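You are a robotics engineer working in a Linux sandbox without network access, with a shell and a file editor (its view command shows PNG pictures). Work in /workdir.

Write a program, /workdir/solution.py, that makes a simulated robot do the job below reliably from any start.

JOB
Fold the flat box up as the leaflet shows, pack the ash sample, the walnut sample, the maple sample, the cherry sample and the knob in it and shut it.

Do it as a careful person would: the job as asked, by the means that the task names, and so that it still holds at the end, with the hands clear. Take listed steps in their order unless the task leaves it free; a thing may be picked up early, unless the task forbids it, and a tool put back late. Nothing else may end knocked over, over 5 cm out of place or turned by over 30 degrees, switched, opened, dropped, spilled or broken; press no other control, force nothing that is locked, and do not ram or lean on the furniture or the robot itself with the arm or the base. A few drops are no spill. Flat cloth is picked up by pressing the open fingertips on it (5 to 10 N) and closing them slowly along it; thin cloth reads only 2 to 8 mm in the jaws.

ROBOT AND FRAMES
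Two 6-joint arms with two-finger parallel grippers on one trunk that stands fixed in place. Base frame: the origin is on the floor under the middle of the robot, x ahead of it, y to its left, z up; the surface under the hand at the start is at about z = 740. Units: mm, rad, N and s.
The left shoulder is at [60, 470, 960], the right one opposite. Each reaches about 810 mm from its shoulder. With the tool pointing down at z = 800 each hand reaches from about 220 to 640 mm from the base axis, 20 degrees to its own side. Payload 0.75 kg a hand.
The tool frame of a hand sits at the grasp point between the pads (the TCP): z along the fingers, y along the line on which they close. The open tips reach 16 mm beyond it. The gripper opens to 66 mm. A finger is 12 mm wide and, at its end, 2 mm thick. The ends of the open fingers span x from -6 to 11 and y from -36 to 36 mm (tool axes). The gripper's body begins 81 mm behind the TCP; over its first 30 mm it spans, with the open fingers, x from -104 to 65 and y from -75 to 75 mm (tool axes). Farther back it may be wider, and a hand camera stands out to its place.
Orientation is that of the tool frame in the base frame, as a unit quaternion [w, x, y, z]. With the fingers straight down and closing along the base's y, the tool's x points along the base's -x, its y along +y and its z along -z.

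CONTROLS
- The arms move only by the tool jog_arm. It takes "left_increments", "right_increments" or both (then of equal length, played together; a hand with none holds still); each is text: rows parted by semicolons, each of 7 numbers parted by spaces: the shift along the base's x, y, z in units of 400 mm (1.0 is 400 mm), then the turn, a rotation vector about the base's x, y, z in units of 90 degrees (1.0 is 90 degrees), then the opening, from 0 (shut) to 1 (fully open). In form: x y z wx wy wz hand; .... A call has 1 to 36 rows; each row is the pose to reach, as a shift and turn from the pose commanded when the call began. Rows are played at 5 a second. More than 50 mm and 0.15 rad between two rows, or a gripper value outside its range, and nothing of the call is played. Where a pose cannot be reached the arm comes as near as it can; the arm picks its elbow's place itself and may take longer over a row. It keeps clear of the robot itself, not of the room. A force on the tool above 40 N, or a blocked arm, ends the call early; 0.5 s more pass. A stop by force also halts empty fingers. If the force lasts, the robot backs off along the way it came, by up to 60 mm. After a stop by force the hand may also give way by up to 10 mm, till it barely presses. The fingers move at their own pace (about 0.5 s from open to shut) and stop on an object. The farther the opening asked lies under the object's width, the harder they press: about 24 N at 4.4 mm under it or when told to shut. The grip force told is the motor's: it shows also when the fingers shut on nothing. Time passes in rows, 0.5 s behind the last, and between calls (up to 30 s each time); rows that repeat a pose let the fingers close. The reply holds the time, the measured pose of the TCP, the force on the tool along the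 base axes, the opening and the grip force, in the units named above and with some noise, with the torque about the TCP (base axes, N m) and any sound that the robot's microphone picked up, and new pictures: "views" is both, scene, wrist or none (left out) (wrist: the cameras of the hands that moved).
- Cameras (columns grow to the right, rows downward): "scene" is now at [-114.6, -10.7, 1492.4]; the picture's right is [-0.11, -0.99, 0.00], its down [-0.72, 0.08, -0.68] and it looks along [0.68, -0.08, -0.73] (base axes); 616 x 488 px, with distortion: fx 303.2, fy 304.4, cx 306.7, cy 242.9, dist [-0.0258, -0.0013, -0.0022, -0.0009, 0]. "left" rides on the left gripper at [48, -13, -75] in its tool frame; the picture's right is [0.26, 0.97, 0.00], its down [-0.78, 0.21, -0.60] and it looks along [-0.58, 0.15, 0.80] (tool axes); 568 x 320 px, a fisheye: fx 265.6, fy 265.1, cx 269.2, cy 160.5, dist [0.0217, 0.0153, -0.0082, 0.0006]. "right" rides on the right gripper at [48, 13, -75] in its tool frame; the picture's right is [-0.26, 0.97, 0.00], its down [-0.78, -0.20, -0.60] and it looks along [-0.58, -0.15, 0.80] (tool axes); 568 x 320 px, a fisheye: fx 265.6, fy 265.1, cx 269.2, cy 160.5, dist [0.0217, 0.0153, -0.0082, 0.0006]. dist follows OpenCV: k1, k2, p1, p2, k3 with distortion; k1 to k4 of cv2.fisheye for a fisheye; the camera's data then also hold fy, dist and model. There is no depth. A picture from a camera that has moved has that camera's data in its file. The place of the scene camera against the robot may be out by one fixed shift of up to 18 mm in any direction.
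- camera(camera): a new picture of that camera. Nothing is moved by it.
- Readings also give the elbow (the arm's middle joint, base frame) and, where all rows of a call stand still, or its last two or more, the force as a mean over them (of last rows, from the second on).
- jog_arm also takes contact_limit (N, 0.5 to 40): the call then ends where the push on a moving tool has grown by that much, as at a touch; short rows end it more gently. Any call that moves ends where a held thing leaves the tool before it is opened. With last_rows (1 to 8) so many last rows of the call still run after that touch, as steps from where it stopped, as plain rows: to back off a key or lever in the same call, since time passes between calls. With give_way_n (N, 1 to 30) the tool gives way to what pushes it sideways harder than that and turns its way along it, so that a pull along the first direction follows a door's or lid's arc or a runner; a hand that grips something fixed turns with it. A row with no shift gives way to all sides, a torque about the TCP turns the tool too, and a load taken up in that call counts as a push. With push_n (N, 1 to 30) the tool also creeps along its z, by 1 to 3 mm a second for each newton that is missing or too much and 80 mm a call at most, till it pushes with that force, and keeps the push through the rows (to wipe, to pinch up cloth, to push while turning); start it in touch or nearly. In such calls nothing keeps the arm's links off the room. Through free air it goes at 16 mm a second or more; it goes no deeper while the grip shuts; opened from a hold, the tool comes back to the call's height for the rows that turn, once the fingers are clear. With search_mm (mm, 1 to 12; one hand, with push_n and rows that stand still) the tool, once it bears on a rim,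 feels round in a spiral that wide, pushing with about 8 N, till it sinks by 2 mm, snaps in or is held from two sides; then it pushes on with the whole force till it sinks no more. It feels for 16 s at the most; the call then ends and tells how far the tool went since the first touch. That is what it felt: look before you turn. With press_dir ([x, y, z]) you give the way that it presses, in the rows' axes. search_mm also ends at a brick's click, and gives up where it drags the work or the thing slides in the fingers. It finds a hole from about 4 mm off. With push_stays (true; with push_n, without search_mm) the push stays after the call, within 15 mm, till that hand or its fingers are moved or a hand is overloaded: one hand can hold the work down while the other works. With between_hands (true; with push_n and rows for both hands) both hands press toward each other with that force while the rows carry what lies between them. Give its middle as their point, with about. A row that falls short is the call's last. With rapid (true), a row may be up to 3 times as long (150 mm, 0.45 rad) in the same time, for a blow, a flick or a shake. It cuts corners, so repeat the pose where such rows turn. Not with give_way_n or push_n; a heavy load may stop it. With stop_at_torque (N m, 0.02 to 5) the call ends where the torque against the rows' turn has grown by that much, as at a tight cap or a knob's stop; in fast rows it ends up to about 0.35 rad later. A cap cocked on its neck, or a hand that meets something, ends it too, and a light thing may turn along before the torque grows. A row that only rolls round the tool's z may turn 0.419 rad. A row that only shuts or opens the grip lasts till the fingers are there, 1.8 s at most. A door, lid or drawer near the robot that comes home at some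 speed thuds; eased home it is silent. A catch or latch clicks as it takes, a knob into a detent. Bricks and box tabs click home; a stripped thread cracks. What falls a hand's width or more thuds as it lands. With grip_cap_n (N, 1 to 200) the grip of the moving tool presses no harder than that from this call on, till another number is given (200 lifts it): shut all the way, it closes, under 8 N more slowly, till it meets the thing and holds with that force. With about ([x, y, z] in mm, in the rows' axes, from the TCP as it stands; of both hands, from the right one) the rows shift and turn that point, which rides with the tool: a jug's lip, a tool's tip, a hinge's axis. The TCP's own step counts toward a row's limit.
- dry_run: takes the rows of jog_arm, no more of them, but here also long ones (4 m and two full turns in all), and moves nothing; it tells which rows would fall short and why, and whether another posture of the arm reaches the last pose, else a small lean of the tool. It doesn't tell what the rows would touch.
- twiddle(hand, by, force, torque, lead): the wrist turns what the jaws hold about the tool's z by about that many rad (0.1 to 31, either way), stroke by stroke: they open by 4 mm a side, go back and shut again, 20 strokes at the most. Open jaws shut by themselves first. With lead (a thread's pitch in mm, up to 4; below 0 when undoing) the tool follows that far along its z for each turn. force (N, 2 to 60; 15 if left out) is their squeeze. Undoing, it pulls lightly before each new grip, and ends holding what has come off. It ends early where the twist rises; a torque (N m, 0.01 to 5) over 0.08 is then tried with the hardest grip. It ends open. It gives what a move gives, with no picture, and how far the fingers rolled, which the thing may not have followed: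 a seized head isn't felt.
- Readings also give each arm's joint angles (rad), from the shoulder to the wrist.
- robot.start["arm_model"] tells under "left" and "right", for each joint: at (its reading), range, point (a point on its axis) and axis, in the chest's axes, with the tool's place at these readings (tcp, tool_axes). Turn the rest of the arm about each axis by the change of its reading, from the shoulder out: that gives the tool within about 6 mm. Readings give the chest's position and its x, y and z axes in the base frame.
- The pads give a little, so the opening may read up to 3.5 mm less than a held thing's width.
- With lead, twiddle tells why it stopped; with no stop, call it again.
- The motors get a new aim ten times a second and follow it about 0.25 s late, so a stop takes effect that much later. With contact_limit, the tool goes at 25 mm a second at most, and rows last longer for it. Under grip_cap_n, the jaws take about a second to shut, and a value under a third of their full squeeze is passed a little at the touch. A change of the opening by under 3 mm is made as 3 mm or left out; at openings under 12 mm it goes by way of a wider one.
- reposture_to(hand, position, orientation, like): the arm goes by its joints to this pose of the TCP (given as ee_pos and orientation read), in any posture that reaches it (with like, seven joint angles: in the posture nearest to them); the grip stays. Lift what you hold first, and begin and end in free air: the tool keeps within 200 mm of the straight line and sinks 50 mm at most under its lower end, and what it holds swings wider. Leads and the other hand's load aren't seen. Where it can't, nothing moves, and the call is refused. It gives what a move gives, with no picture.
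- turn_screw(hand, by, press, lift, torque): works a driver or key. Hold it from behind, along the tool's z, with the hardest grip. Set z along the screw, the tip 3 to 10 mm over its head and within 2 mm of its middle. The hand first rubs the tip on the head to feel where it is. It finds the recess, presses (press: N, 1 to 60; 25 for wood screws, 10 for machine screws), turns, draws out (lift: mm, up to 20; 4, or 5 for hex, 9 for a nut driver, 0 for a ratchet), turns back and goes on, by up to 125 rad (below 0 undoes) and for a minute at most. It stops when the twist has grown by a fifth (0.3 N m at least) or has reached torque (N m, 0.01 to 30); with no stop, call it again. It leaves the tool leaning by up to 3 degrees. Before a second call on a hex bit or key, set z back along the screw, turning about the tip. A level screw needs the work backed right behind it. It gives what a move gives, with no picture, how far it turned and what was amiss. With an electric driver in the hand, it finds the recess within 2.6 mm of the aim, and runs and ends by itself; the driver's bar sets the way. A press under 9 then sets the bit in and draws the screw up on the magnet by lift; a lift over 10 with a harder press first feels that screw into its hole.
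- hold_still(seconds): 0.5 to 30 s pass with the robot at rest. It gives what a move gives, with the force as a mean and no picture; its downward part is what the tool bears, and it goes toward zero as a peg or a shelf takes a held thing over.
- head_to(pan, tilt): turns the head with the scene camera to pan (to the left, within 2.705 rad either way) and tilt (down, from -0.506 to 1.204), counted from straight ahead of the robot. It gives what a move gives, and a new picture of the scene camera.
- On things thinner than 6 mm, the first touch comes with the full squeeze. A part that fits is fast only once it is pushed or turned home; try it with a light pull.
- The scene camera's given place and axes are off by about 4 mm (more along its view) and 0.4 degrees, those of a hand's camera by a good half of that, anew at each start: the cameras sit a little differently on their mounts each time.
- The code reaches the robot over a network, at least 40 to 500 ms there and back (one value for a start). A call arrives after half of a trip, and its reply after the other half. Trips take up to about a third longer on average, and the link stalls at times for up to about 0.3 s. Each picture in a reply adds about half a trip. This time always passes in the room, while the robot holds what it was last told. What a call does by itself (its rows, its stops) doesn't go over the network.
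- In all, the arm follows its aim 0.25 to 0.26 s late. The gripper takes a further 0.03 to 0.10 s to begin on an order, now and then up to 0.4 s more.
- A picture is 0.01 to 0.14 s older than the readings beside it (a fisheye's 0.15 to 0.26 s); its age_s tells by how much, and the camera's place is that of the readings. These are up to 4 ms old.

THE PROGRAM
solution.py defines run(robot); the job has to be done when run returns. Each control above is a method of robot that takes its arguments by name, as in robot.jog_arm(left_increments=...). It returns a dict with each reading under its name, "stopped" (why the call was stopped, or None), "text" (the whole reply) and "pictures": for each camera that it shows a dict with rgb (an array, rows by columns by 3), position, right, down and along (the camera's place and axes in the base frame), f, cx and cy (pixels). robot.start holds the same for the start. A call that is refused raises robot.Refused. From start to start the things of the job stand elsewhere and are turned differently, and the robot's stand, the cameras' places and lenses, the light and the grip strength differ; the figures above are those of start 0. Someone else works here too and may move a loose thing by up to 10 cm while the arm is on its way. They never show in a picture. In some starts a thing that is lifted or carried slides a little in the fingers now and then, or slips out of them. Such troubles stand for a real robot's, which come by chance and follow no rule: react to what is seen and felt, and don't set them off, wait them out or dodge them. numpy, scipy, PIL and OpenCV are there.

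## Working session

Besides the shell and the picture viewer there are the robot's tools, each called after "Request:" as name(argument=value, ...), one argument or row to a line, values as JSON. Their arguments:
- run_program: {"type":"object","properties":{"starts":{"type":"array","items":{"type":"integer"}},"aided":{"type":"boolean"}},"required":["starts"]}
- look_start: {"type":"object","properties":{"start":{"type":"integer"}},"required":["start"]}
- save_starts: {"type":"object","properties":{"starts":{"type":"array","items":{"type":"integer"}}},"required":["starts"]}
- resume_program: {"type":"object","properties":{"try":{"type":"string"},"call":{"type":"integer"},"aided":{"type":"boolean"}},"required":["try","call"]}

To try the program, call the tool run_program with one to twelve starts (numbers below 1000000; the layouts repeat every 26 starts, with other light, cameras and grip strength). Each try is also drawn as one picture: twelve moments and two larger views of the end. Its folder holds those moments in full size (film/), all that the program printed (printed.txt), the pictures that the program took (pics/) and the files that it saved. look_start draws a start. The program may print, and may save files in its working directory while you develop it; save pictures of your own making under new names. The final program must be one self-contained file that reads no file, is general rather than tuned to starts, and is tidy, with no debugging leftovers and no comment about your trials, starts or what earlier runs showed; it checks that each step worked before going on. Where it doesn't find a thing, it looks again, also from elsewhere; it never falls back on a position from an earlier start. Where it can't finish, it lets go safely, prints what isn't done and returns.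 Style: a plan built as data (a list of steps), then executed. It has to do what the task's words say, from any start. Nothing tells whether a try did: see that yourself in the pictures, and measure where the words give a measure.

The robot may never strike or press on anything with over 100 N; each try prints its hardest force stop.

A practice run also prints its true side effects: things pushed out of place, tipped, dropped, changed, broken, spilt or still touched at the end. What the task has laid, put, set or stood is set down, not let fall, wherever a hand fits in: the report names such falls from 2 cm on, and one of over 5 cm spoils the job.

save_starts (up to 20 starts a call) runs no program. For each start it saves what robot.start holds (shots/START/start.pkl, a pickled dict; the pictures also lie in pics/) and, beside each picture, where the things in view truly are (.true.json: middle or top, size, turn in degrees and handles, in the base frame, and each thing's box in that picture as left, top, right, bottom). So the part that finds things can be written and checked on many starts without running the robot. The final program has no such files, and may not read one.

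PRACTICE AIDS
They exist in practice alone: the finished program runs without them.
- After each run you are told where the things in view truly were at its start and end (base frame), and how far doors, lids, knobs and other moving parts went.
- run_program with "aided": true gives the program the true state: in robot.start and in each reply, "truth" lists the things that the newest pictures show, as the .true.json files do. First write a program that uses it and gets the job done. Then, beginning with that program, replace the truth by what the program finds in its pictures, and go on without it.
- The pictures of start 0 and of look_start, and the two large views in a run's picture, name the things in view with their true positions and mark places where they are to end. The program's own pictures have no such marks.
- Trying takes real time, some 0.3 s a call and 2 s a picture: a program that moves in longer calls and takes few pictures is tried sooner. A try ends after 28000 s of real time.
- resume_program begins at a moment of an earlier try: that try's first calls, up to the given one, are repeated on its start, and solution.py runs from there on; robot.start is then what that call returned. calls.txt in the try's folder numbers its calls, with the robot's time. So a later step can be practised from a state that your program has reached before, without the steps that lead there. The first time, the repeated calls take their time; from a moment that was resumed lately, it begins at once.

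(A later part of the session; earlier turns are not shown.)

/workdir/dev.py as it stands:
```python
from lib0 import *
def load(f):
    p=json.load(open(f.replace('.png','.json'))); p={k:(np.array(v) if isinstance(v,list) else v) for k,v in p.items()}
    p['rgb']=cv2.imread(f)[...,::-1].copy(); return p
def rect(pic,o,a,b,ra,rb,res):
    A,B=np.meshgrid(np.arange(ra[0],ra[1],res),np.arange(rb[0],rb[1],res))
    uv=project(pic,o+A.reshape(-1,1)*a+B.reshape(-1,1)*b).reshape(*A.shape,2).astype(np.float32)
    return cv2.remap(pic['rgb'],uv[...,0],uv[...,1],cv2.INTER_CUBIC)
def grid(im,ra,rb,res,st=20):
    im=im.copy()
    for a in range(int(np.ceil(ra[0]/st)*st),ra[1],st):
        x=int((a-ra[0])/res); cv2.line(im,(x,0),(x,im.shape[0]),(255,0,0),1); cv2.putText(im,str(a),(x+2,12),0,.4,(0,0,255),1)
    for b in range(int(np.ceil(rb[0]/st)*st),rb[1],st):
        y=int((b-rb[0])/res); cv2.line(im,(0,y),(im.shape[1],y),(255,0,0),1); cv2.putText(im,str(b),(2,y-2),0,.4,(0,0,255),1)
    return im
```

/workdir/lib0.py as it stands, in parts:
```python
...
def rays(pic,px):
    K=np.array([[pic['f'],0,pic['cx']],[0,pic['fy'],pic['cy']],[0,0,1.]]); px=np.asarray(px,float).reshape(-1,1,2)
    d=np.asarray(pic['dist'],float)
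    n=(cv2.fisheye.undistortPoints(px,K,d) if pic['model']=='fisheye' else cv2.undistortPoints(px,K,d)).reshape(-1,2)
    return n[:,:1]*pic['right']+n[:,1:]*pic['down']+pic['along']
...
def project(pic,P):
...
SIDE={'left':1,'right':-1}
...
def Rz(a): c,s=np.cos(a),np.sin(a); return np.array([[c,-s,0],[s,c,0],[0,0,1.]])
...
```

Request:
run_program(
  starts=[0,21,3],
  aided=true,
)

```text
start 0: the program ran to its end; ended at 216 s after 104 calls; force stops 0; side effects: none; picture: runs/005_start0/film.png
truly, at the start (base frame, mm): flat box middle [487.0, -220.0, 741.0], turned 165.0 degrees; ash sample middle [352.0, 46.0, 749.0], turned -116.0 degrees; flat box inside top [486.0, -221.0, 743.0], turned 165.0 degrees; walnut sample middle [488.0, 50.0, 749.0], turned -113.0 degrees; maple sample middle [623.0, 78.0, 749.0], turned -93.0 degrees; cherry sample middle [423.0, 172.0, 749.0], turned -74.0 degrees; knob middle [562.0, 181.0, 754.0], turned -76.0 degrees; flat box right side middle [374.0, -190.0, 741.0], turned to 0.0 degrees (shut 90.0, open 0.0); flat box right front ear middle [403.0, -77.0, 741.0], turned to -0.0 degrees (shut 90.0, open 0.0); flat box right back ear middle [344.0, -303.0, 741.0], turned to 0.0 degrees (shut 90.0, open 0.0); flat box front wall middle [517.0, -106.0, 741.0], turned to -0.0 degrees (shut 90.0, open 0.0); flat box back wall middle [457.0, -333.0, 741.0], turned to -0.0 degrees (shut 90.0, open 0.0); flat box wall top middle [524.0, -78.0, 741.0], turned to -0.0 degrees (shut 90.0, open 0.0); flat box right lid wing middle [325.0, -418.0, 741.0], turned to 0.0 degrees (shut 90.0, open 0.0); flat box inner wall middle [531.0, -51.0, 741.0], turned to -0.0 degrees (shut 90.0, open 0.0); flat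 box lid middle [429.0, -442.0, 741.0], turned to 0.0 degrees (shut 90.0, open 0.0)
truly, at the end (base frame, mm): flat box middle [487.0, -220.0, 741.0], turned 165.0 degrees; ash sample middle [352.0, 46.0, 749.0], turned -116.0 degrees; flat box inside top [486.0, -221.0, 743.0], turned 165.0 degrees; walnut sample middle [488.0, 50.0, 749.0], turned -113.0 degrees; maple sample middle [623.0, 78.0, 749.0], turned -93.0 degrees; cherry sample middle [423.0, 172.0, 749.0], turned -74.0 degrees; knob middle [562.0, 181.0, 754.0], turned -76.0 degrees; flat box lid flap middle [402.0, -546.0, 741.0], turned to 0.0 degrees (shut 90.0, open 0.0); flat box right lid wing middle [325.0, -418.0, 741.0], turned to 0.0 degrees (shut 90.0, open 0.0); flat box lid middle [429.0, -442.0, 741.0], turned to 0.0 degrees (shut 90.0, open 0.0); flat box left lid wing middle [532.0, -472.0, 741.0], turned to 0.0 degrees (shut 90.0, open 0.0); flat box right back ear middle [344.0, -303.0, 741.0], turned to 0.0 degrees (shut 90.0, open 0.0); flat box back wall middle [457.0, -333.0, 741.0], turned to -0.0 degrees (shut 90.0, open 0.0); flat box left back ear middle [571.0, -362.0, 741.0], turned to 0.0 degrees (shut 90.0, open 0.0)
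truly, parts that move: flat box right side turns from 90 (shut) to 0 (open) degrees: 0 at the start, 0 to 0 on the way, 0 at the end; flat box right front ear turns from 90 (shut) to 0 (open) degrees: -0 at the start, -0 to -0 on the way, -0 at the end; flat box right back ear turns from 90 (shut) to 0 (open) degrees: 0 at the start, 0 to 0 on the way, 0 at the end; flat box front wall turns from 90 (shut) to 0 (open) degrees: -0 at the start, -0 to -0 on the way, -0 at the end; flat box back wall turns from 90 (shut) to 0 (open) degrees: -0 at the start, -0 to -0 on the way, -0 at the end; flat box wall top turns from 90 (shut) to 0 (open) degrees: -0 at the start, -0 to -0 on the way, -0 at the end; flat box right lid wing turns from 90 (shut) to 0 (open) degrees: 0 at the start, 0 to 0 on the way, 0 at the end; flat box inner wall turns from 90 (shut) to 0 (open) degrees: -0 at the start, -0 to -0 on the way, -0 at the end

start 21: the program ran to its end; ended at 203 s after 104 calls; force stops 0; side effects: none; picture: runs/005_start21/film.png
truly, at the start (base frame, mm): flat box middle [431.0, -215.0, 741.0], turned -179.0 degrees; ash sample middle [331.0, 35.0, 749.0], turned -56.0 degrees; flat box inside top [432.0, -216.0, 743.0], turned -179.0 degrees; walnut sample middle [426.0, 51.0, 749.0], turned -94.0 degrees; maple sample middle [598.0, 55.0, 749.0], turned -74.0 degrees; cherry sample middle [415.0, 126.0, 749.0], turned -91.0 degrees; knob middle [515.0, 127.0, 754.0], turned -86.0 degrees; flat box right front ear middle [313.0, -98.0, 741.0], turned to -0.0 degrees (shut 90.0, open 0.0); flat box front wall middle [430.0, -97.0, 741.0], turned to -0.0 degrees (shut 90.0, open 0.0); flat box wall top middle [430.0, -68.0,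 741.0], turned to -0.0 degrees (shut 90.0, open 0.0); flat box right side middle [314.0, -216.0, 741.0], turned to 0.0 degrees (shut 90.0, open 0.0); flat box inner wall middle [429.0, -40.0, 741.0], turned to -0.0 degrees (shut 90.0, open 0.0); flat box left front ear middle [547.0, -96.0, 741.0], turned to -0.0 degrees (shut 90.0, open 0.0); flat box right back ear middle [316.0, -333.0, 741.0], turned to 0.0 degrees (shut 90.0, open 0.0); flat box left side middle [549.0, -213.0, 741.0], turned to 0.0 degrees (shut 90.0, open 0.0); flat box back wall middle [433.0, -332.0, 741.0], turned to -0.0 degrees (shut 90.0, open 0.0)
truly, at the end (base frame, mm): flat box middle [431.0, -215.0, 741.0], turned -179.0 degrees; ash sample middle [331.0, 35.0, 749.0], turned -56.0 degrees; flat box inside top [432.0, -216.0, 743.0], turned -179.0 degrees; walnut sample middle [426.0, 51.0, 749.0], turned -94.0 degrees; maple sample middle [598.0, 55.0, 749.0], turned -74.0 degrees; cherry sample middle [415.0, 126.0, 749.0], turned -91.0 degrees; knob middle [515.0, 127.0, 754.0], turned -86.0 degrees; flat box right lid wing middle [327.0, -448.0, 741.0], turned to 0.0 degrees (shut 90.0, open 0.0); flat box lid flap middle [435.0, -551.0, 741.0], turned to 0.0 degrees (shut 90.0, open 0.0); flat box lid middle [434.0, -444.0, 741.0], turned to 0.0 degrees (shut 90.0, open 0.0); flat box right back ear middle [316.0, -333.0, 741.0], turned to 0.0 degrees (shut 90.0, open 0.0); flat box back wall middle [433.0, -332.0, 741.0], turned to -0.0 degrees (shut 90.0, open 0.0); flat box left lid wing middle [541.0, -446.0, 741.0], turned to 0.0 degrees (shut 90.0, open 0.0); flat box left back ear middle [550.0, -330.0, 741.0], turned to 0.0 degrees (shut 90.0, open 0.0); flat box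 right side middle [314.0, -216.0, 741.0], turned to 0.0 degrees (shut 90.0, open 0.0)
truly, parts that move: flat box right front ear turns from 90 (shut) to 0 (open) degrees: -0 at the start, -0 to -0 on the way, -0 at the end; flat box front wall turns from 90 (shut) to 0 (open) degrees: -0 at the start, -0 to -0 on the way, -0 at the end; flat box wall top turns from 90 (shut) to 0 (open) degrees: -0 at the start, -0 to -0 on the way, -0 at the end; flat box right side turns from 90 (shut) to 0 (open) degrees: 0 at the start, 0 to 0 on the way, 0 at the end; flat box inner wall turns from 90 (shut) to 0 (open) degrees: -0 at the start, -0 to -0 on the way, -0 at the end; flat box left front ear turns from 90 (shut) to 0 (open) degrees: -0 at the start, -0 to -0 on the way, -0 at the end; flat box right back ear turns from 90 (shut) to 0 (open) degrees: 0 at the start, 0 to 0 on the way, 0 at the end; flat box left side turns from 90 (shut) to 0 (open) degrees: 0 at the start, 0 to 0 on the way, 0 at the end

start 3: the program ran to its end; ended at 191 s after 104 calls; force stops 0; side effects: none; picture: runs/005_start3/film.png
truly, at the start (base frame, mm): flat box middle [401.0, -197.0, 741.0], turned 171.0 degrees; ash sample middle [341.0, 65.0, 749.0], turned -78.0 degrees; flat box inside top [401.0, -198.0, 743.0], turned 171.0 degrees; walnut sample middle [474.0, 66.0, 749.0], turned -88.0 degrees; maple sample middle [572.0, 39.0, 749.0], turned -123.0 degrees; cherry sample middle [439.0, 189.0, 749.0], turned -123.0 degrees; knob middle [536.0, 127.0, 754.0], turned -94.0 degrees; flat box right front ear middle [304.0, -62.0, 741.0], turned to -0.0 degrees (shut 90.0, open 0.0); flat box right side middle [286.0, -178.0, 741.0],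 turned to 0.0 degrees (shut 90.0, open 0.0); flat box front wall middle [420.0, -81.0, 741.0], turned to -0.0 degrees (shut 90.0, open 0.0); flat box wall top middle [424.0, -52.0, 741.0], turned to -0.0 degrees (shut 90.0, open 0.0); flat box inner wall middle [429.0, -24.0, 741.0], turned to -0.0 degrees (shut 90.0, open 0.0); flat box right back ear middle [267.0, -293.0, 741.0], turned to 0.0 degrees (shut 90.0, open 0.0); flat box back wall middle [383.0, -312.0, 741.0], turned to -0.0 degrees (shut 90.0, open 0.0); flat box left front ear middle [535.0, -99.0, 741.0], turned to -0.0 degrees (shut 90.0, open 0.0); flat box left side middle [517.0, -215.0, 741.0], turned to 0.0 degrees (shut 90.0, open 0.0)
truly, at the end (base frame, mm): flat box middle [401.0, -197.0, 741.0], turned 171.0 degrees; ash sample middle [341.0, 65.0, 749.0], turned -78.0 degrees; flat box inside top [401.0, -198.0, 743.0], turned 171.0 degrees; walnut sample middle [474.0, 66.0, 749.0], turned -88.0 degrees; maple sample middle [572.0, 39.0, 749.0], turned -123.0 degrees; cherry sample middle [439.0, 189.0, 749.0], turned -123.0 degrees; knob middle [536.0, 127.0, 754.0], turned -94.0 degrees; flat box lid flap middle [348.0, -529.0, 741.0], turned to 0.0 degrees (shut 90.0, open 0.0); flat box lid middle [365.0, -423.0, 741.0], turned to 0.0 degrees (shut 90.0, open 0.0); flat box right lid wing middle [259.0, -409.0, 741.0], turned to 0.0 degrees (shut 90.0, open 0.0); flat box left lid wing middle [470.0, -443.0, 741.0], turned to 0.0 degrees (shut 90.0, open 0.0); flat box back wall middle [383.0, -312.0, 741.0], turned to -0.0 degrees (shut 90.0, open 0.0); flat box right back ear middle [267.0, -293.0, 741.0], turned to 0.0 degrees (shut 90.0, open 0.0); flat box left back ear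 middle [498.0, -330.0, 741.0], turned to 0.0 degrees (shut 90.0, open 0.0)
truly, parts that move: flat box right front ear turns from 90 (shut) to 0 (open) degrees: -0 at the start, -0 to -0 on the way, -0 at the end; flat box right side turns from 90 (shut) to 0 (open) degrees: 0 at the start, 0 to 0 on the way, 0 at the end; flat box front wall turns from 90 (shut) to 0 (open) degrees: -0 at the start, -0 to -0 on the way, -0 at the end; flat box wall top turns from 90 (shut) to 0 (open) degrees: -0 at the start, -0 to -0 on the way, -0 at the end; flat box inner wall turns from 90 (shut) to 0 (open) degrees: -0 at the start, -0 to -0 on the way, -0 at the end; flat box right back ear turns from 90 (shut) to 0 (open) degrees: 0 at the start, 0 to 0 on the way, 0 at the end; flat box back wall turns from 90 (shut) to 0 (open) degrees: -0 at the start, -0 to -0 on the way, -0 at the end; flat box left front ear turns from 90 (shut) to 0 (open) degrees: -0 at the start, -0 to -0 on the way, -0 at the end
```

```bash
cd /workdir; ls runs/005_start0 | head; cat > rc.py <<'E'
from dev import *
def boxframe(start):
    t=[t for t in start['truth'] if t['name']=='flat box'][0]
    return np.array([*t['centre'][:2],740.]),Rz(np.radians(t['yaw']+180))
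if __name__=='__main__':
    st,data=pickle.load(open('runs/005_start21/cal.pkl','rb')); o,B=boxframe(st)
    ims=[]
    for h,r0,r,cmd,q in data[:28]:
        pic=r['pictures'][h]
        ims.append(rect(pic,o+[0,0,3],-B[:,1],-B[:,0],(-230,400),(-180,180),1.4))
    cv2.imwrite('/tmp/a.png',np.vstack([np.hstack(ims[i:i+4]) for i in range(0,28,4)])[...,::-1])
E
python3 rc.py
```

```text
cal.pkl
calls.txt
film
film.png
pics
printed.txt
solution.py
```

View /tmp/a.png

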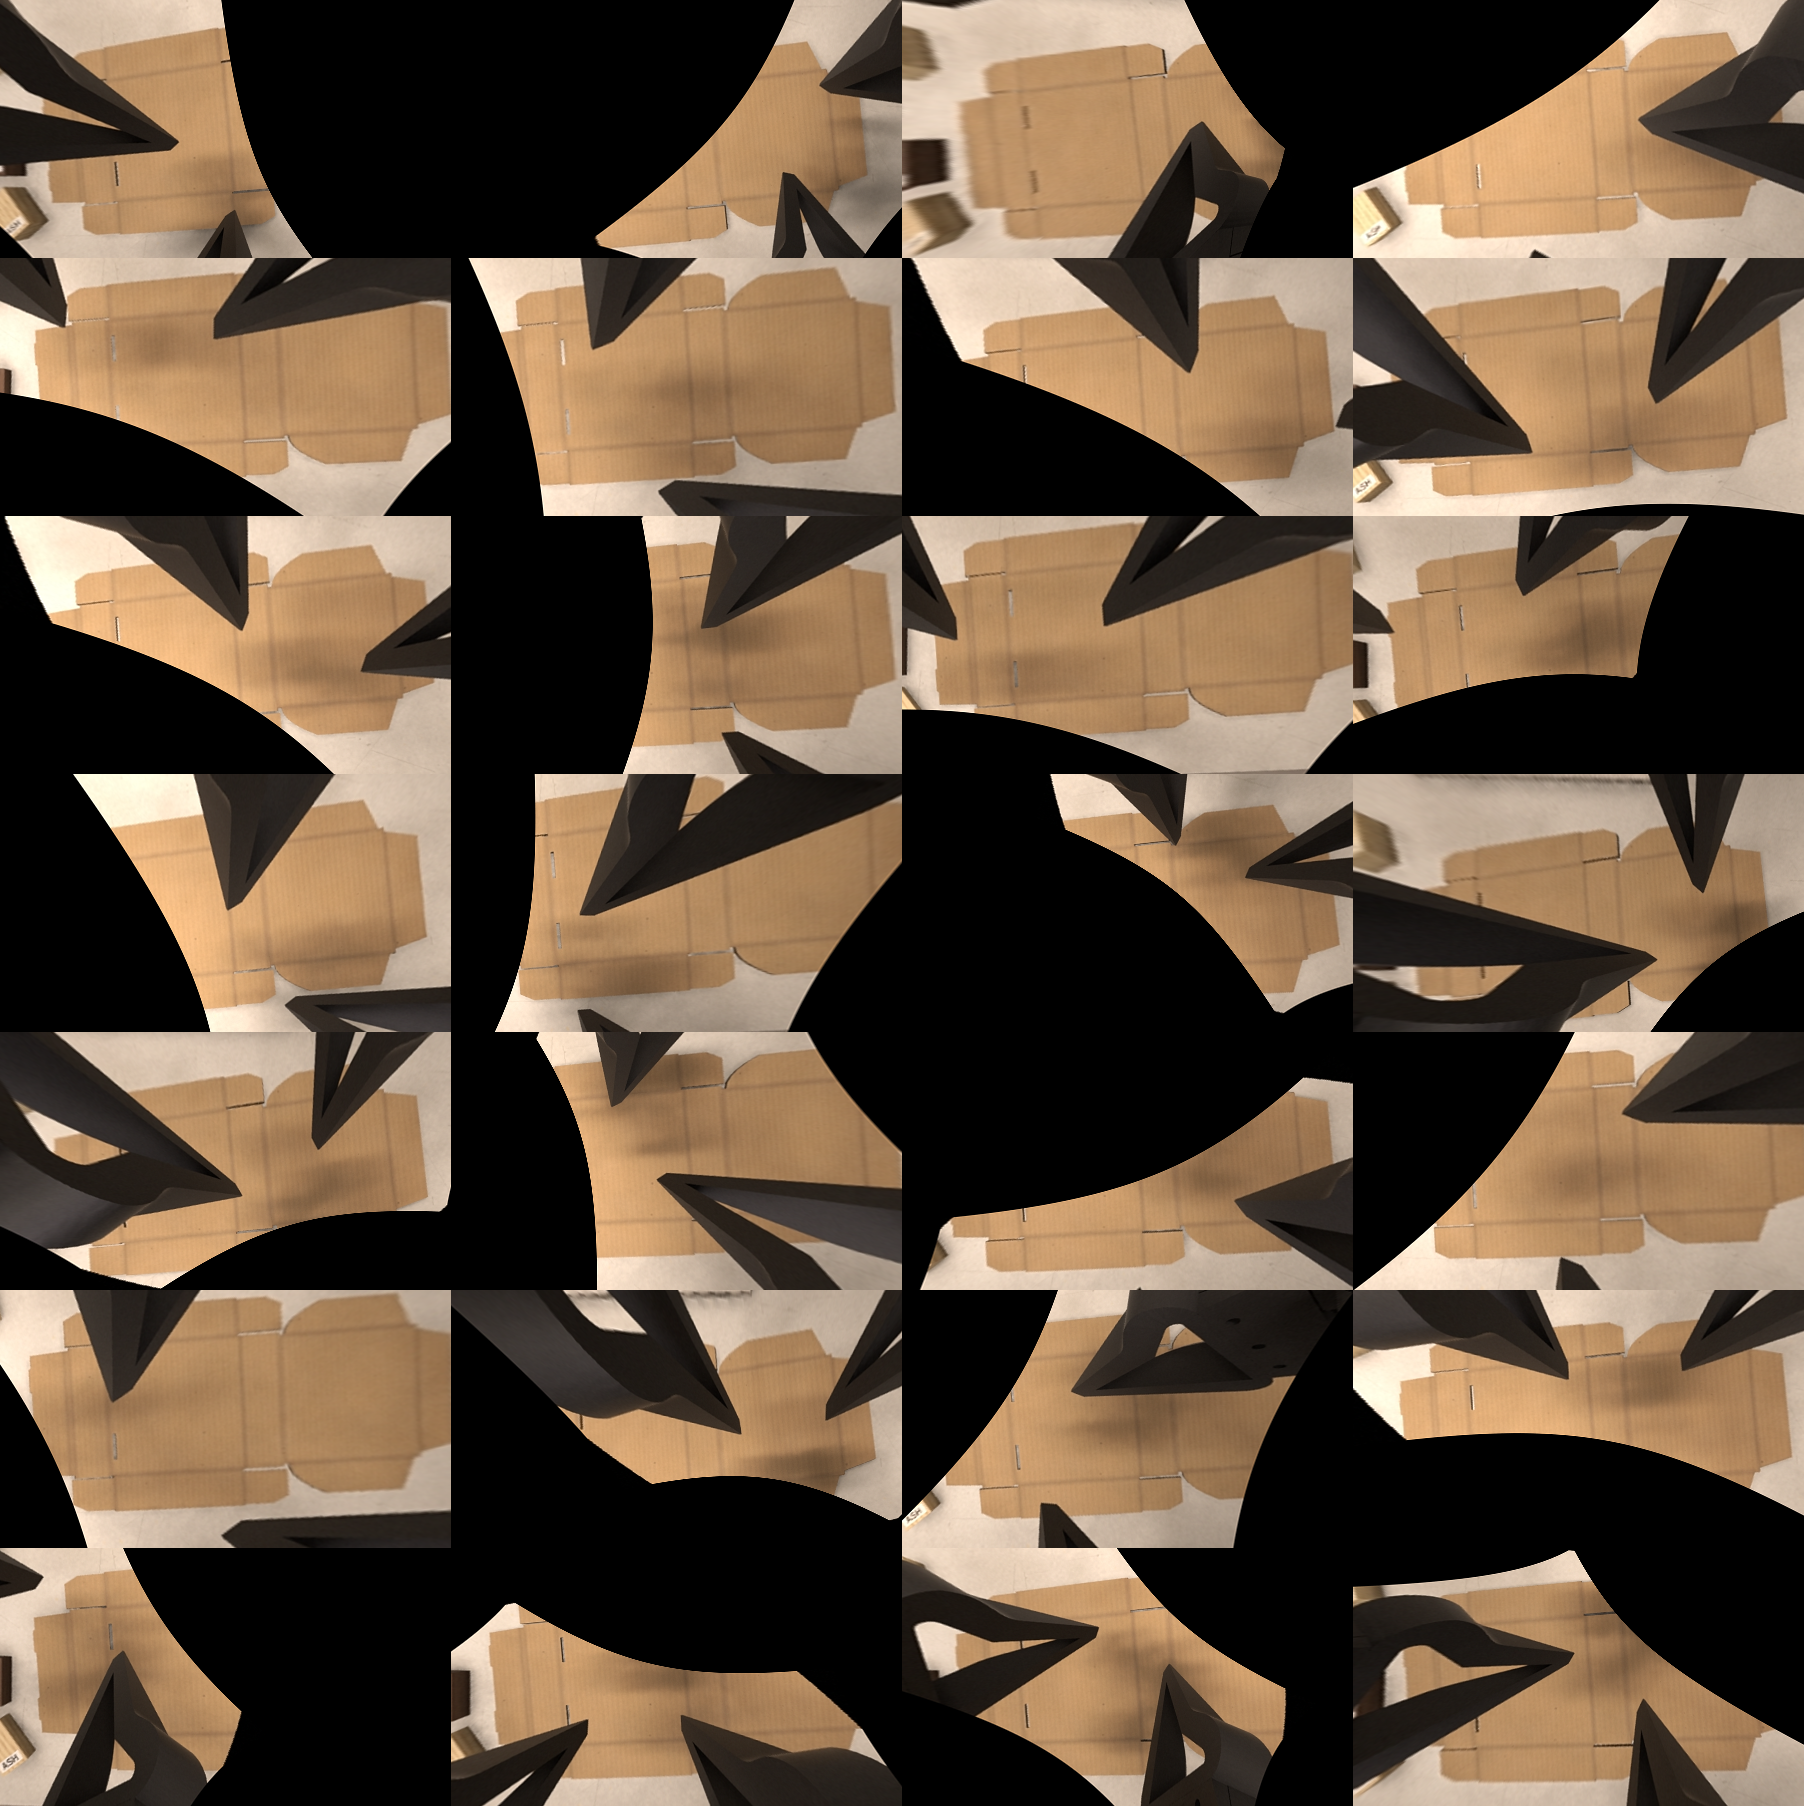

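```bash
cd /workdir; cat > outl.py <<'E'
from dev import *
from rc import boxframe
from scipy.optimize import least_squares
from scipy import ndimage as ndi
HALF=np.array([(0,199),(26,199),(28,202),(58,202),(60,199),(88,199),(88,146),(95,146),(126,146),(140,132),(140,90),(142.5,88),(142.5,-88),(140,-90),(140,-132),(126,-146),(92,-146),(100,-152),(118,-172),(127,-200),(127,-295),(87,-314),(83,-316),(78,-359),(0,-359)],float)
def full(H): return np.vstack([H,(H*[-1,1])[::-1][1:-1]])
def sdf(poly,res=.5):
    m=np.zeros((int(760/res),int(500/res)),np.uint8)
    cv2.fillPoly(m,[np.round(((poly+[250,460])/res)*16).astype(np.int32)],1,shift=4)
    return (ndi.distance_transform_edt(1-m)-ndi.distance_transform_edt(m))*res
def chroma(rgb):
    f=cv2.GaussianBlur(rgb.astype(np.float32),(0,0),.8)
    return (f[...,0]-f[...,2])/(f[...,0]+f[...,2]+1),f.mean(2)
def boundary(pic):
    c,v=chroma(pic['rgb']); bright=v>.42*np.percentile(v,85)
    th,_=cv2.threshold(np.clip((c[bright]+.2)*300,0,255).astype(np.uint8),0,255,cv2.THRESH_OTSU); th=th/300-.2
    card=(c>th)&bright; tab=(c<th)&(v>.55*np.percentile(v,85))
    card=ndi.binary_opening(card,iterations=2); tab=ndi.binary_opening(tab,iterations=2)
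    e=ndi.binary_dilation(card,iterations=2)&ndi.binary_dilation(tab,iterations=2)
    y,x=np.nonzero(e); return np.c_[x,y].astype(float)
def moved(pic,x,about):
    R=Rot.from_rotvec(x[:3]).as_matrix(); p=dict(pic)
    for k in('right','down','along'): p[k]=R@pic[k]
    p['position']=about+R@(pic['position']-about)+x[3:]; return p
def coarse(pic,tcp,o,B,D):
    px=boundary(pic); px=px[np.random.default_rng(0).permutation(len(px))[:500]]
    r=rays(pic,px); r=r[r[:,2]<-.3]
    def f(x,sc):
        R=Rot.from_rotvec(x[:3]).as_matrix(); c=tcp+R@(pic['position']-tcp)+x[3:]; d=r@R.T
        P=(c+d*((742-c[2])/d[:,2:])-o)@B
        e=ndi.map_coordinates(D,[(P[:,1]+460)*2,(P[:,0]+250)*2],order=1,mode='nearest')
        return np.r_[np.sign(e)*np.sqrt(np.log1p((e/sc)**2)),x[:3]/.03,x[3:]/4]
    x=np.zeros(6)
    for sc in (15,7,3,1.5): x=least_squares(f,x,args=(sc,),x_scale=[.01]*3+[2]*3).x
    return x
def mosaic(items,res=.4,ra=(-215,375),rb=(-155,155)):
    st=[]
    for pic,o,B in items:
        im=rect(pic,o+[0,0,3],-B[:,1],-B[:,0],ra,rb,res).astype(np.float32)
        v=im.mean(2); g=np.percentile(pic['rgb'].mean(2),85); im=im/g*190
        A,Bb=np.meshgrid(np.arange(ra[0],ra[1],res),np.arange(rb[0],rb[1],res)); c=(pic['position']-o)@B
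        w=(np.hypot(np.hypot(A+c[1],Bb+c[0]),c[2])/200)**-3*c[2]; w=(w/200)**3*ndi.binary_erosion(v>.4*g,iterations=6)
        st.append((im*w[...,None],w))
    return np.clip(sum(a for a,w in st)/(sum(w for a,w in st)[...,None]+1e-9),0,255).astype(np.uint8)
if __name__=='__main__':
    D=sdf(full(HALF)); items=[]; out={}
    for s in (0,21,3):
        st,data=pickle.load(open(f'runs/005_start{s}/cal.pkl','rb')); o,B=boxframe(st); out[s]=[]
        for h,r0,r,cmd,q in data:
            pic=r['pictures'][h]; tcp=np.array(r[h+'_ee_pos']); x=coarse(pic,tcp,o,B,D); out[s].append(x)
            if h=='right': items.append((moved(pic,x,tcp),o,B))
        for h in SIDE:
            X=np.array([x for x,d in zip(out[s],data) if d[0]==h])*([57.3]*3+[1]*3); print(s,h,np.median(X,0),X.std(0))
    pickle.dump(out,open('/tmp/coarse.pkl','wb'))
    im=mosaic(items); cv2.polylines(im,[np.round((np.c_[-full(HALF)[:,1]+215,-full(HALF)[:,0]+155])/.4).astype(np.int32)],True,(0,0,255),1)
    cv2.imwrite('/tmp/a.png',im[...,::-1])
E
time python3 outl.py
```

```text
Traceback (most recent call last):
  File "/workdir/outl.py", line 50, in <module>
    pic=r['pictures'][h]; tcp=np.array(r[h+'_ee_pos']); x=coarse(pic,tcp,o,B,D); out[s].append(x)
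                                       ~^^^^^^^^^^^^^
KeyError: 'right_ee_pos'

real	0m0.574s
user	0m0.650s
sys	0m0.086s
```

View /tmp/a.png

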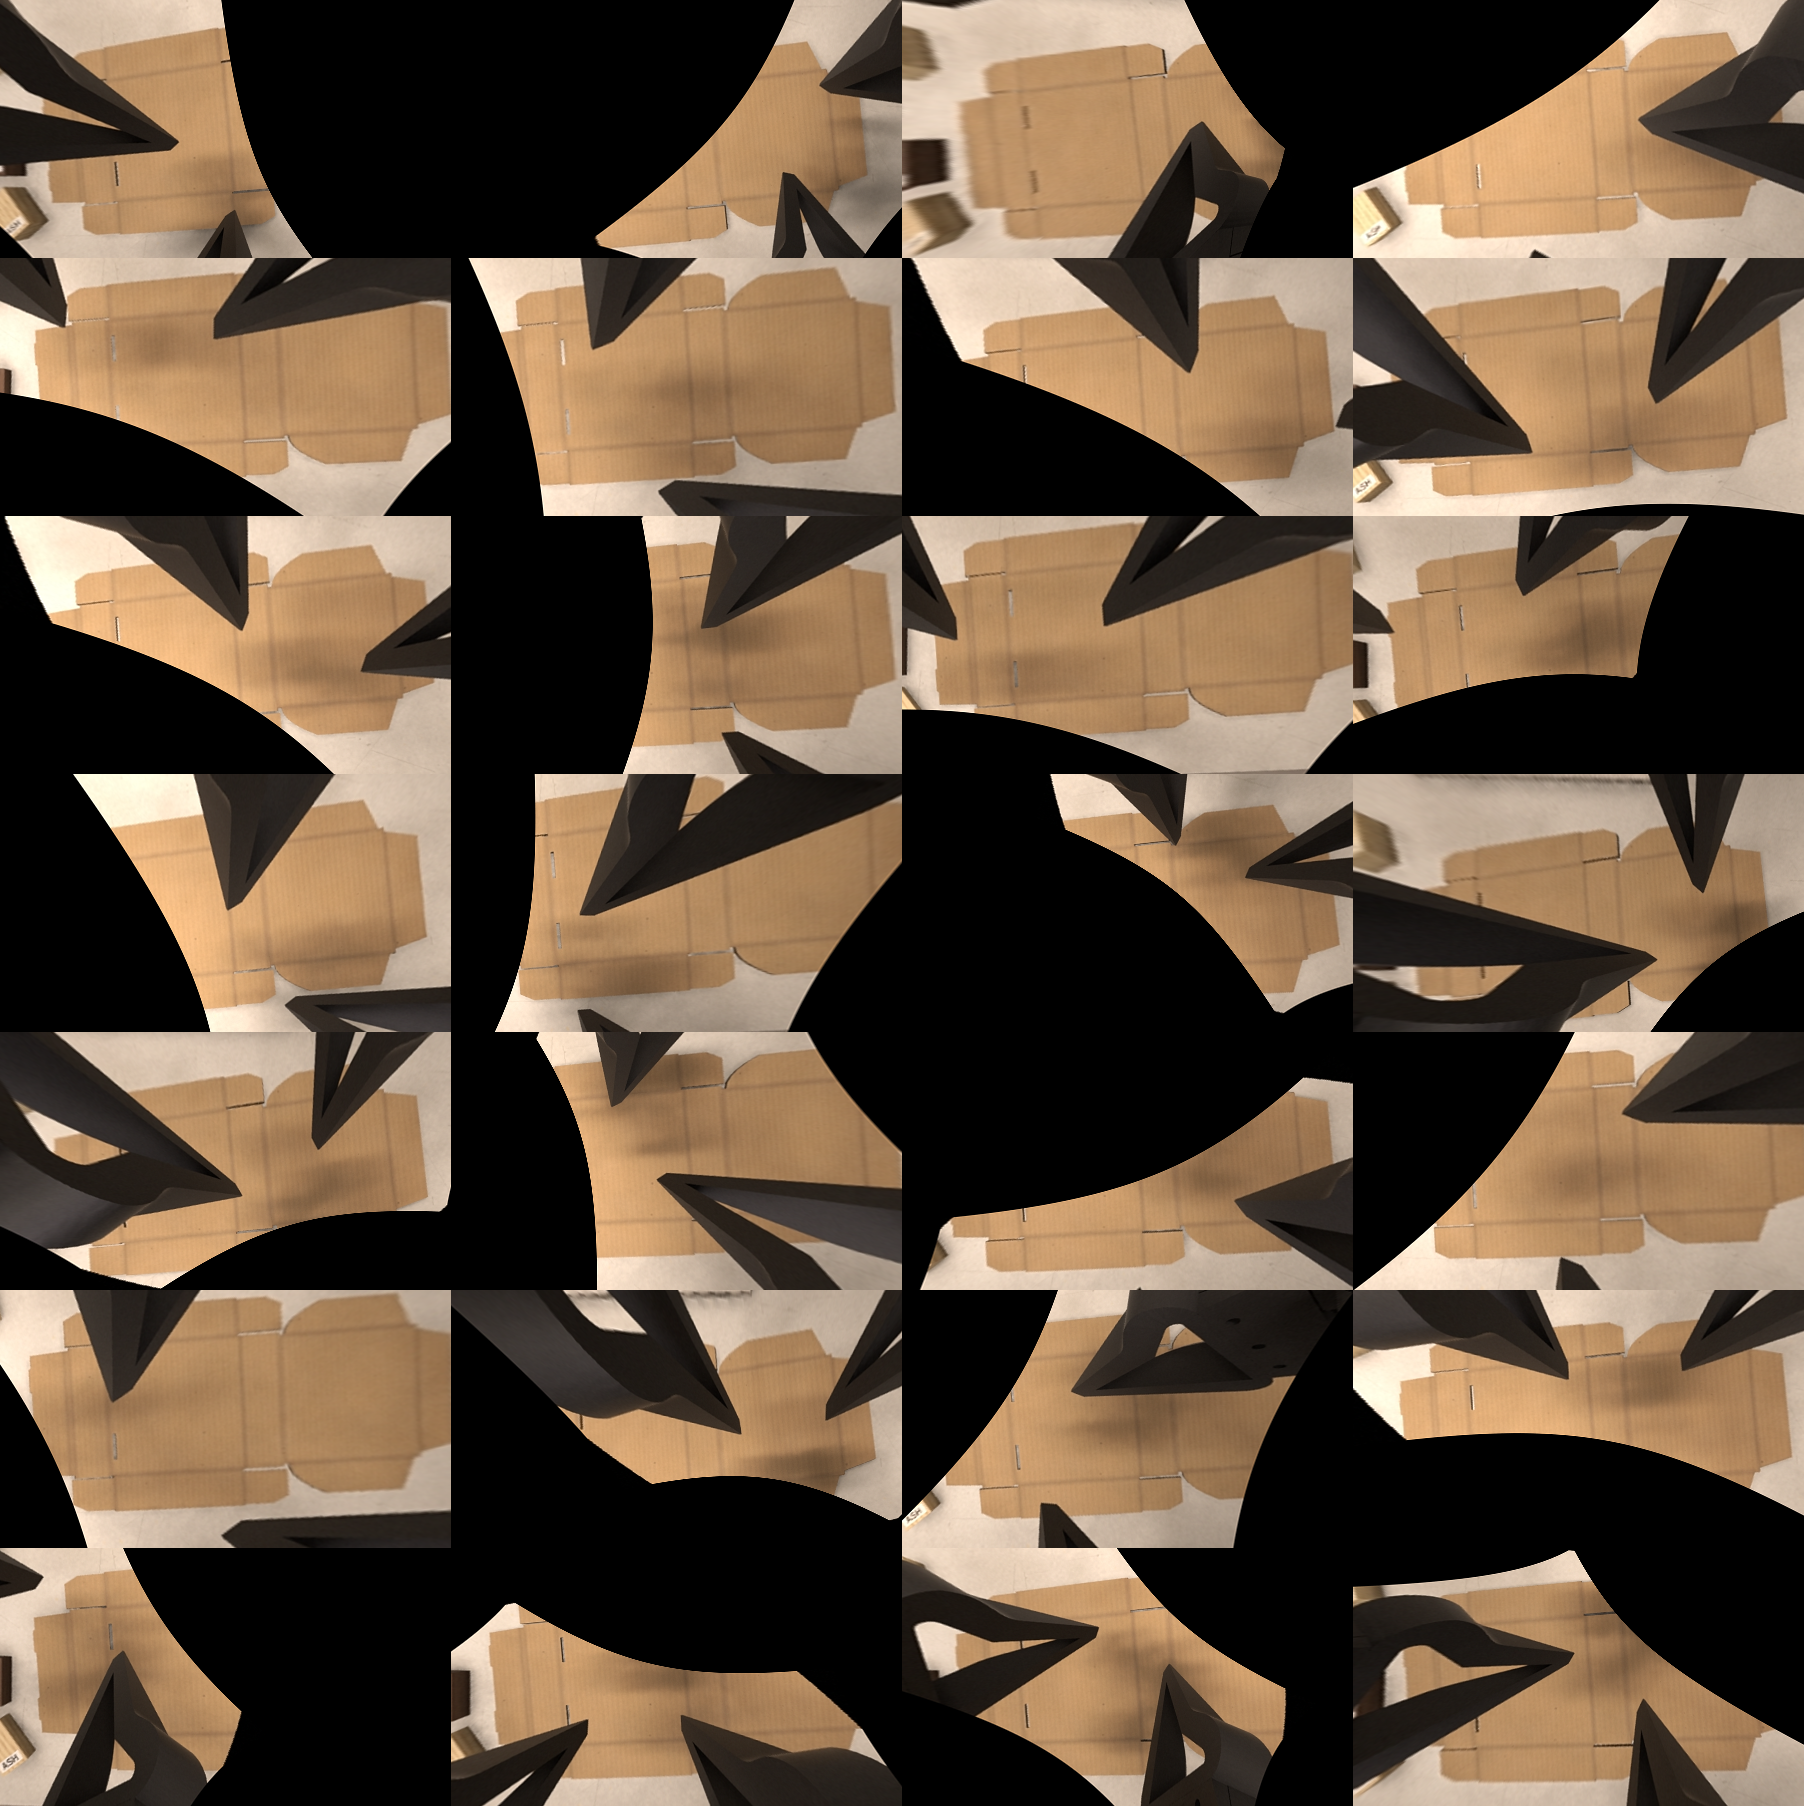

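```bash
cd /workdir; sed -i "s/tcp=np.array(r\[h+'_ee_pos'\])/tcp=np.array(r0[h+'_ee_pos'])/" outl.py; time python3 outl.py
```

```text
0 left [ 2.7 -2.5 -2.7 -2.7 -4.7  1.1] [0.6 0.9 0.6 2.8 2.6 3.9]
0 right [-1.3 -0.1 -1.5 -0.3  2.   0. ] [0.7 1.3 0.5 3.9 3.4 2.3]
21 left [ 0.3 -1.2 -1.8 -2.1  0.4  1.5] [0.9 0.6 0.9 5.9 4.6 5. ]
21 right [ 2.9  0.1 -4.6 -1.5  0.2  4. ] [0.6 1.  0.8 2.9 5.7 2.2]
3 left [ 0.5 -0.8 -2.1  0.1  0.3 -2.1] [ 2.2  1.9  1.4  3.3 10.8  9. ]
3 right [ 1.9 -1.2  0.9 -2.6  2.6  2.9] [1.  1.2 1.1 4.3 4.7 3.9]
real	0m21.085s
user	0m26.722s
sys	0m3.352s
```

View /tmp/a.png

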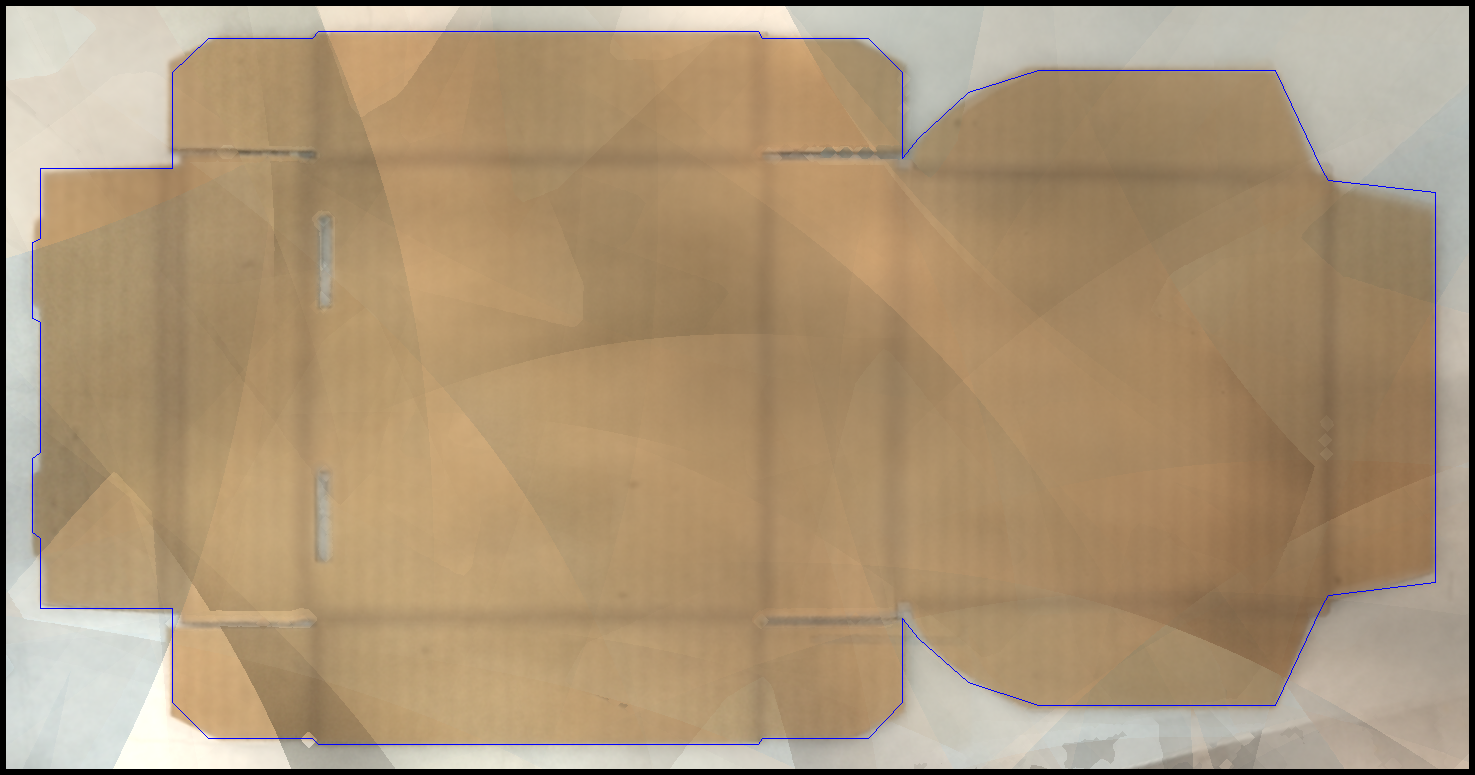

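```bash
cd /workdir; cat > fine.py <<'E'
from outl import *
import outl
H=np.array([(0,199),(33,199),(33,202),(67,202),(67,199),(88.5,199),(88.5,146),(95.5,147),(131,147),(139.5,128),(139.5,88.5),(142.5,88.5),(142.5,-88.5),(139.5,-88.5),(139.5,-128),(131,-147),(95.5,-147),(91,-150),(104,-158),(118,-174),(127,-200),(127,-295),(88,-314),(81,-317),(73,-358),(0,-358)],float)
def samples(poly,step=4):
    out=[]
    for i in range(len(poly)):
        a,b=poly[i],poly[(i+1)%len(poly)]; L=np.linalg.norm(b-a)
        if L<9: continue
        for t in np.arange(3,L-2.9,step)/L: out.append((i,t))
    return np.array([o[0] for o in out]),np.array([o[1] for o in out])
def pts(poly,I,T):
    a,b=poly[I],poly[(I+1)%len(poly)]; d=(b-a)/np.linalg.norm(b-a,axis=1)[:,None]
    return a+(b-a)*T[:,None],np.c_[-d[:,1],d[:,0]]
def measure(pic,o,B,poly,I,T,L):
    P,N=pts(poly,I,T); c=(pic['position']-o)@B
    z=np.where(((c[:2]-P)*N).sum(1)>0,0.,3.)
    W=o+np.c_[P,z]@B.T; uv=project(pic,W); tg=project(pic,W+np.c_[N[:,1],-N[:,0],0*z]@B.T)-uv; nn=project(pic,W+np.c_[N,0*z]@B.T)-uv
    n=np.c_[tg[:,1],-tg[:,0]]; n/=np.linalg.norm(n,axis=1)[:,None]; n*=np.sign((n*nn).sum(1))[:,None]
    s=np.arange(-L-4,L+4.01,.5); X=uv[:,None]+n[:,None]*s[None,:,None]
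    f=cv2.GaussianBlur(pic['rgb'].astype(np.float32),(0,0),.7)
    pr=cv2.remap(f,X[...,0].astype(np.float32),X[...,1].astype(np.float32),cv2.INTER_LINEAR)
    bl=pr[...,2]**1.5; g=bl[:,9:-7]-bl[:,7:-9]; k=g.argmax(1); k=np.clip(k,1,g.shape[1]-2); r=np.arange(len(k))
    d=(g[r,k-1]-g[r,k+1])/(2*(g[r,k-1]-2*g[r,k]+g[r,k+1])-1e-9); off=s[k+8]+.5*np.clip(d,-1,1)
    i_,o_=pr[r,k+1],pr[r,k+15]; ch=lambda a:(a[:,0]-a[:,2])/(a[:,0]+a[:,2]+1); top=np.percentile(f.mean(2),85)
    ok=(ch(i_)-ch(o_)>.08)&(o_.mean(1)>.5*top)&(i_[:,0]>.4*top)&(o_[:,2]>1.15*i_[:,2])&(np.abs(off)<L-.5)&(pr.min((1,2))>0)
    return ok,z,uv+n*off[:,None],n
def fit(pic,tcp,x,o,B,poly,I,T,Ls=(6,3,3)):
    for L in Ls:
        ok,z,m,n=measure(moved(pic,x,tcp),o,B,poly,I,T,L); W=(o+np.c_[pts(poly,I,T)[0],z]@B.T)[ok]
        f=lambda x:np.r_[((project(moved(pic,x,tcp),W)-m[ok])*n[ok]).sum(1),x[:3]/.3,x[3:]/40]
        res=least_squares(f,x,loss='cauchy',f_scale=.6,x_scale=[.01]*3+[2]*3); x=res.x
    return x,(ok,z,m,n),res
if __name__=='__main__':
    X=pickle.load(open('/tmp/coarse.pkl','rb')); I,T=samples(full(H)); obs=[]
    for s in (0,21,3):
        st,data=pickle.load(open(f'runs/005_start{s}/cal.pkl','rb')); o,B=boxframe(st)
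        for h in SIDE:
            med=np.median([x for x,d in zip(X[s],data) if d[0]==h],0)
            for (hh,r0,r,cmd,q),x in zip(data,X[s]):
                if hh==h: obs.append(dict(s=s,h=h,pic=r['pictures'][h],tcp=np.array(r0[h+'_ee_pos']),x=x if np.abs(x-med)[3:].max()<10 else med,o=o,B=B,r0=r0,cmd=cmd))
    H0=H.copy()
    for it in range(5):
        for a in obs:
            a['x'],a['m'],res=fit(a['pic'],a['tcp'],a['x'],a['o'],a['B'],full(H),I,T,(6,4,3) if it==0 else (3,)); a['rms']=np.median(np.abs(res.fun[:-6])); a['J']=res.jac; a['p']=moved(a['pic'],a['x'],a['tcp'])
        good=[a for a in obs if a['m'][0].sum()>80 and a['rms']<.4]
        def f(d):
            P=pts(full(H0+d.reshape(-1,2)),I,T)[0]
            return np.concatenate([((project(a['p'],(a['o']+np.c_[P,a['m'][1]]@a['B'].T)[a['m'][0]])-a['m'][2][a['m'][0]])*a['m'][3][a['m'][0]]).sum(1) for a in good]+[d*.5])
        H=H0+least_squares(f,(H-H0).ravel(),loss='cauchy',f_scale=.6,max_nfev=5).x.reshape(-1,2)
        print(len(good),np.median([a['rms'] for a in obs]))
    print(H.round(1).tolist()); pickle.dump((H,obs),open('/tmp/fine.pkl','wb'))
    im=mosaic([(a['p'],a['o'],a['B']) for a in good if a['h']=='right' and a['s']==0]); cv2.polylines(im,[np.round((np.c_[-full(H)[:,1]+215,-full(H)[:,0]+155])/.4*16).astype(np.int32)],True,(0,0,255),1,shift=4)
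    cv2.imwrite('/tmp/a.png',grid(im,(-215,375),(-155,155),.4,50)[...,::-1])
E
time python3 fine.py
```

```text
142 0.2805251098173856
150 0.1631042663360871
149 0.1263211826701327
149 0.11259866437052711
150 0.09760805135039986
[[0.0, 198.5], [33.0, 198.5], [33.0, 201.5], [67.0, 201.5], [67.0, 198.7], [86.1, 198.3], [89.0, 146.0], [95.5, 148.0], [130.7, 148.0], [140.8, 127.8], [140.7, 88.5], [142.6, 66.6], [142.1, -94.7], [140.1, -88.5], [140.2, -127.3], [130.0, -147.6], [95.5, -147.6], [91.2, -149.6], [104.4, -157.3], [116.6, -172.1], [129.4, -196.2], [129.1, -292.2], [98.1, -304.5], [81.3, -317.1], [70.0, -357.8], [-0.0, -357.7]]
real	0m28.822s
user	0m34.178s
sys	0m1.999s
```

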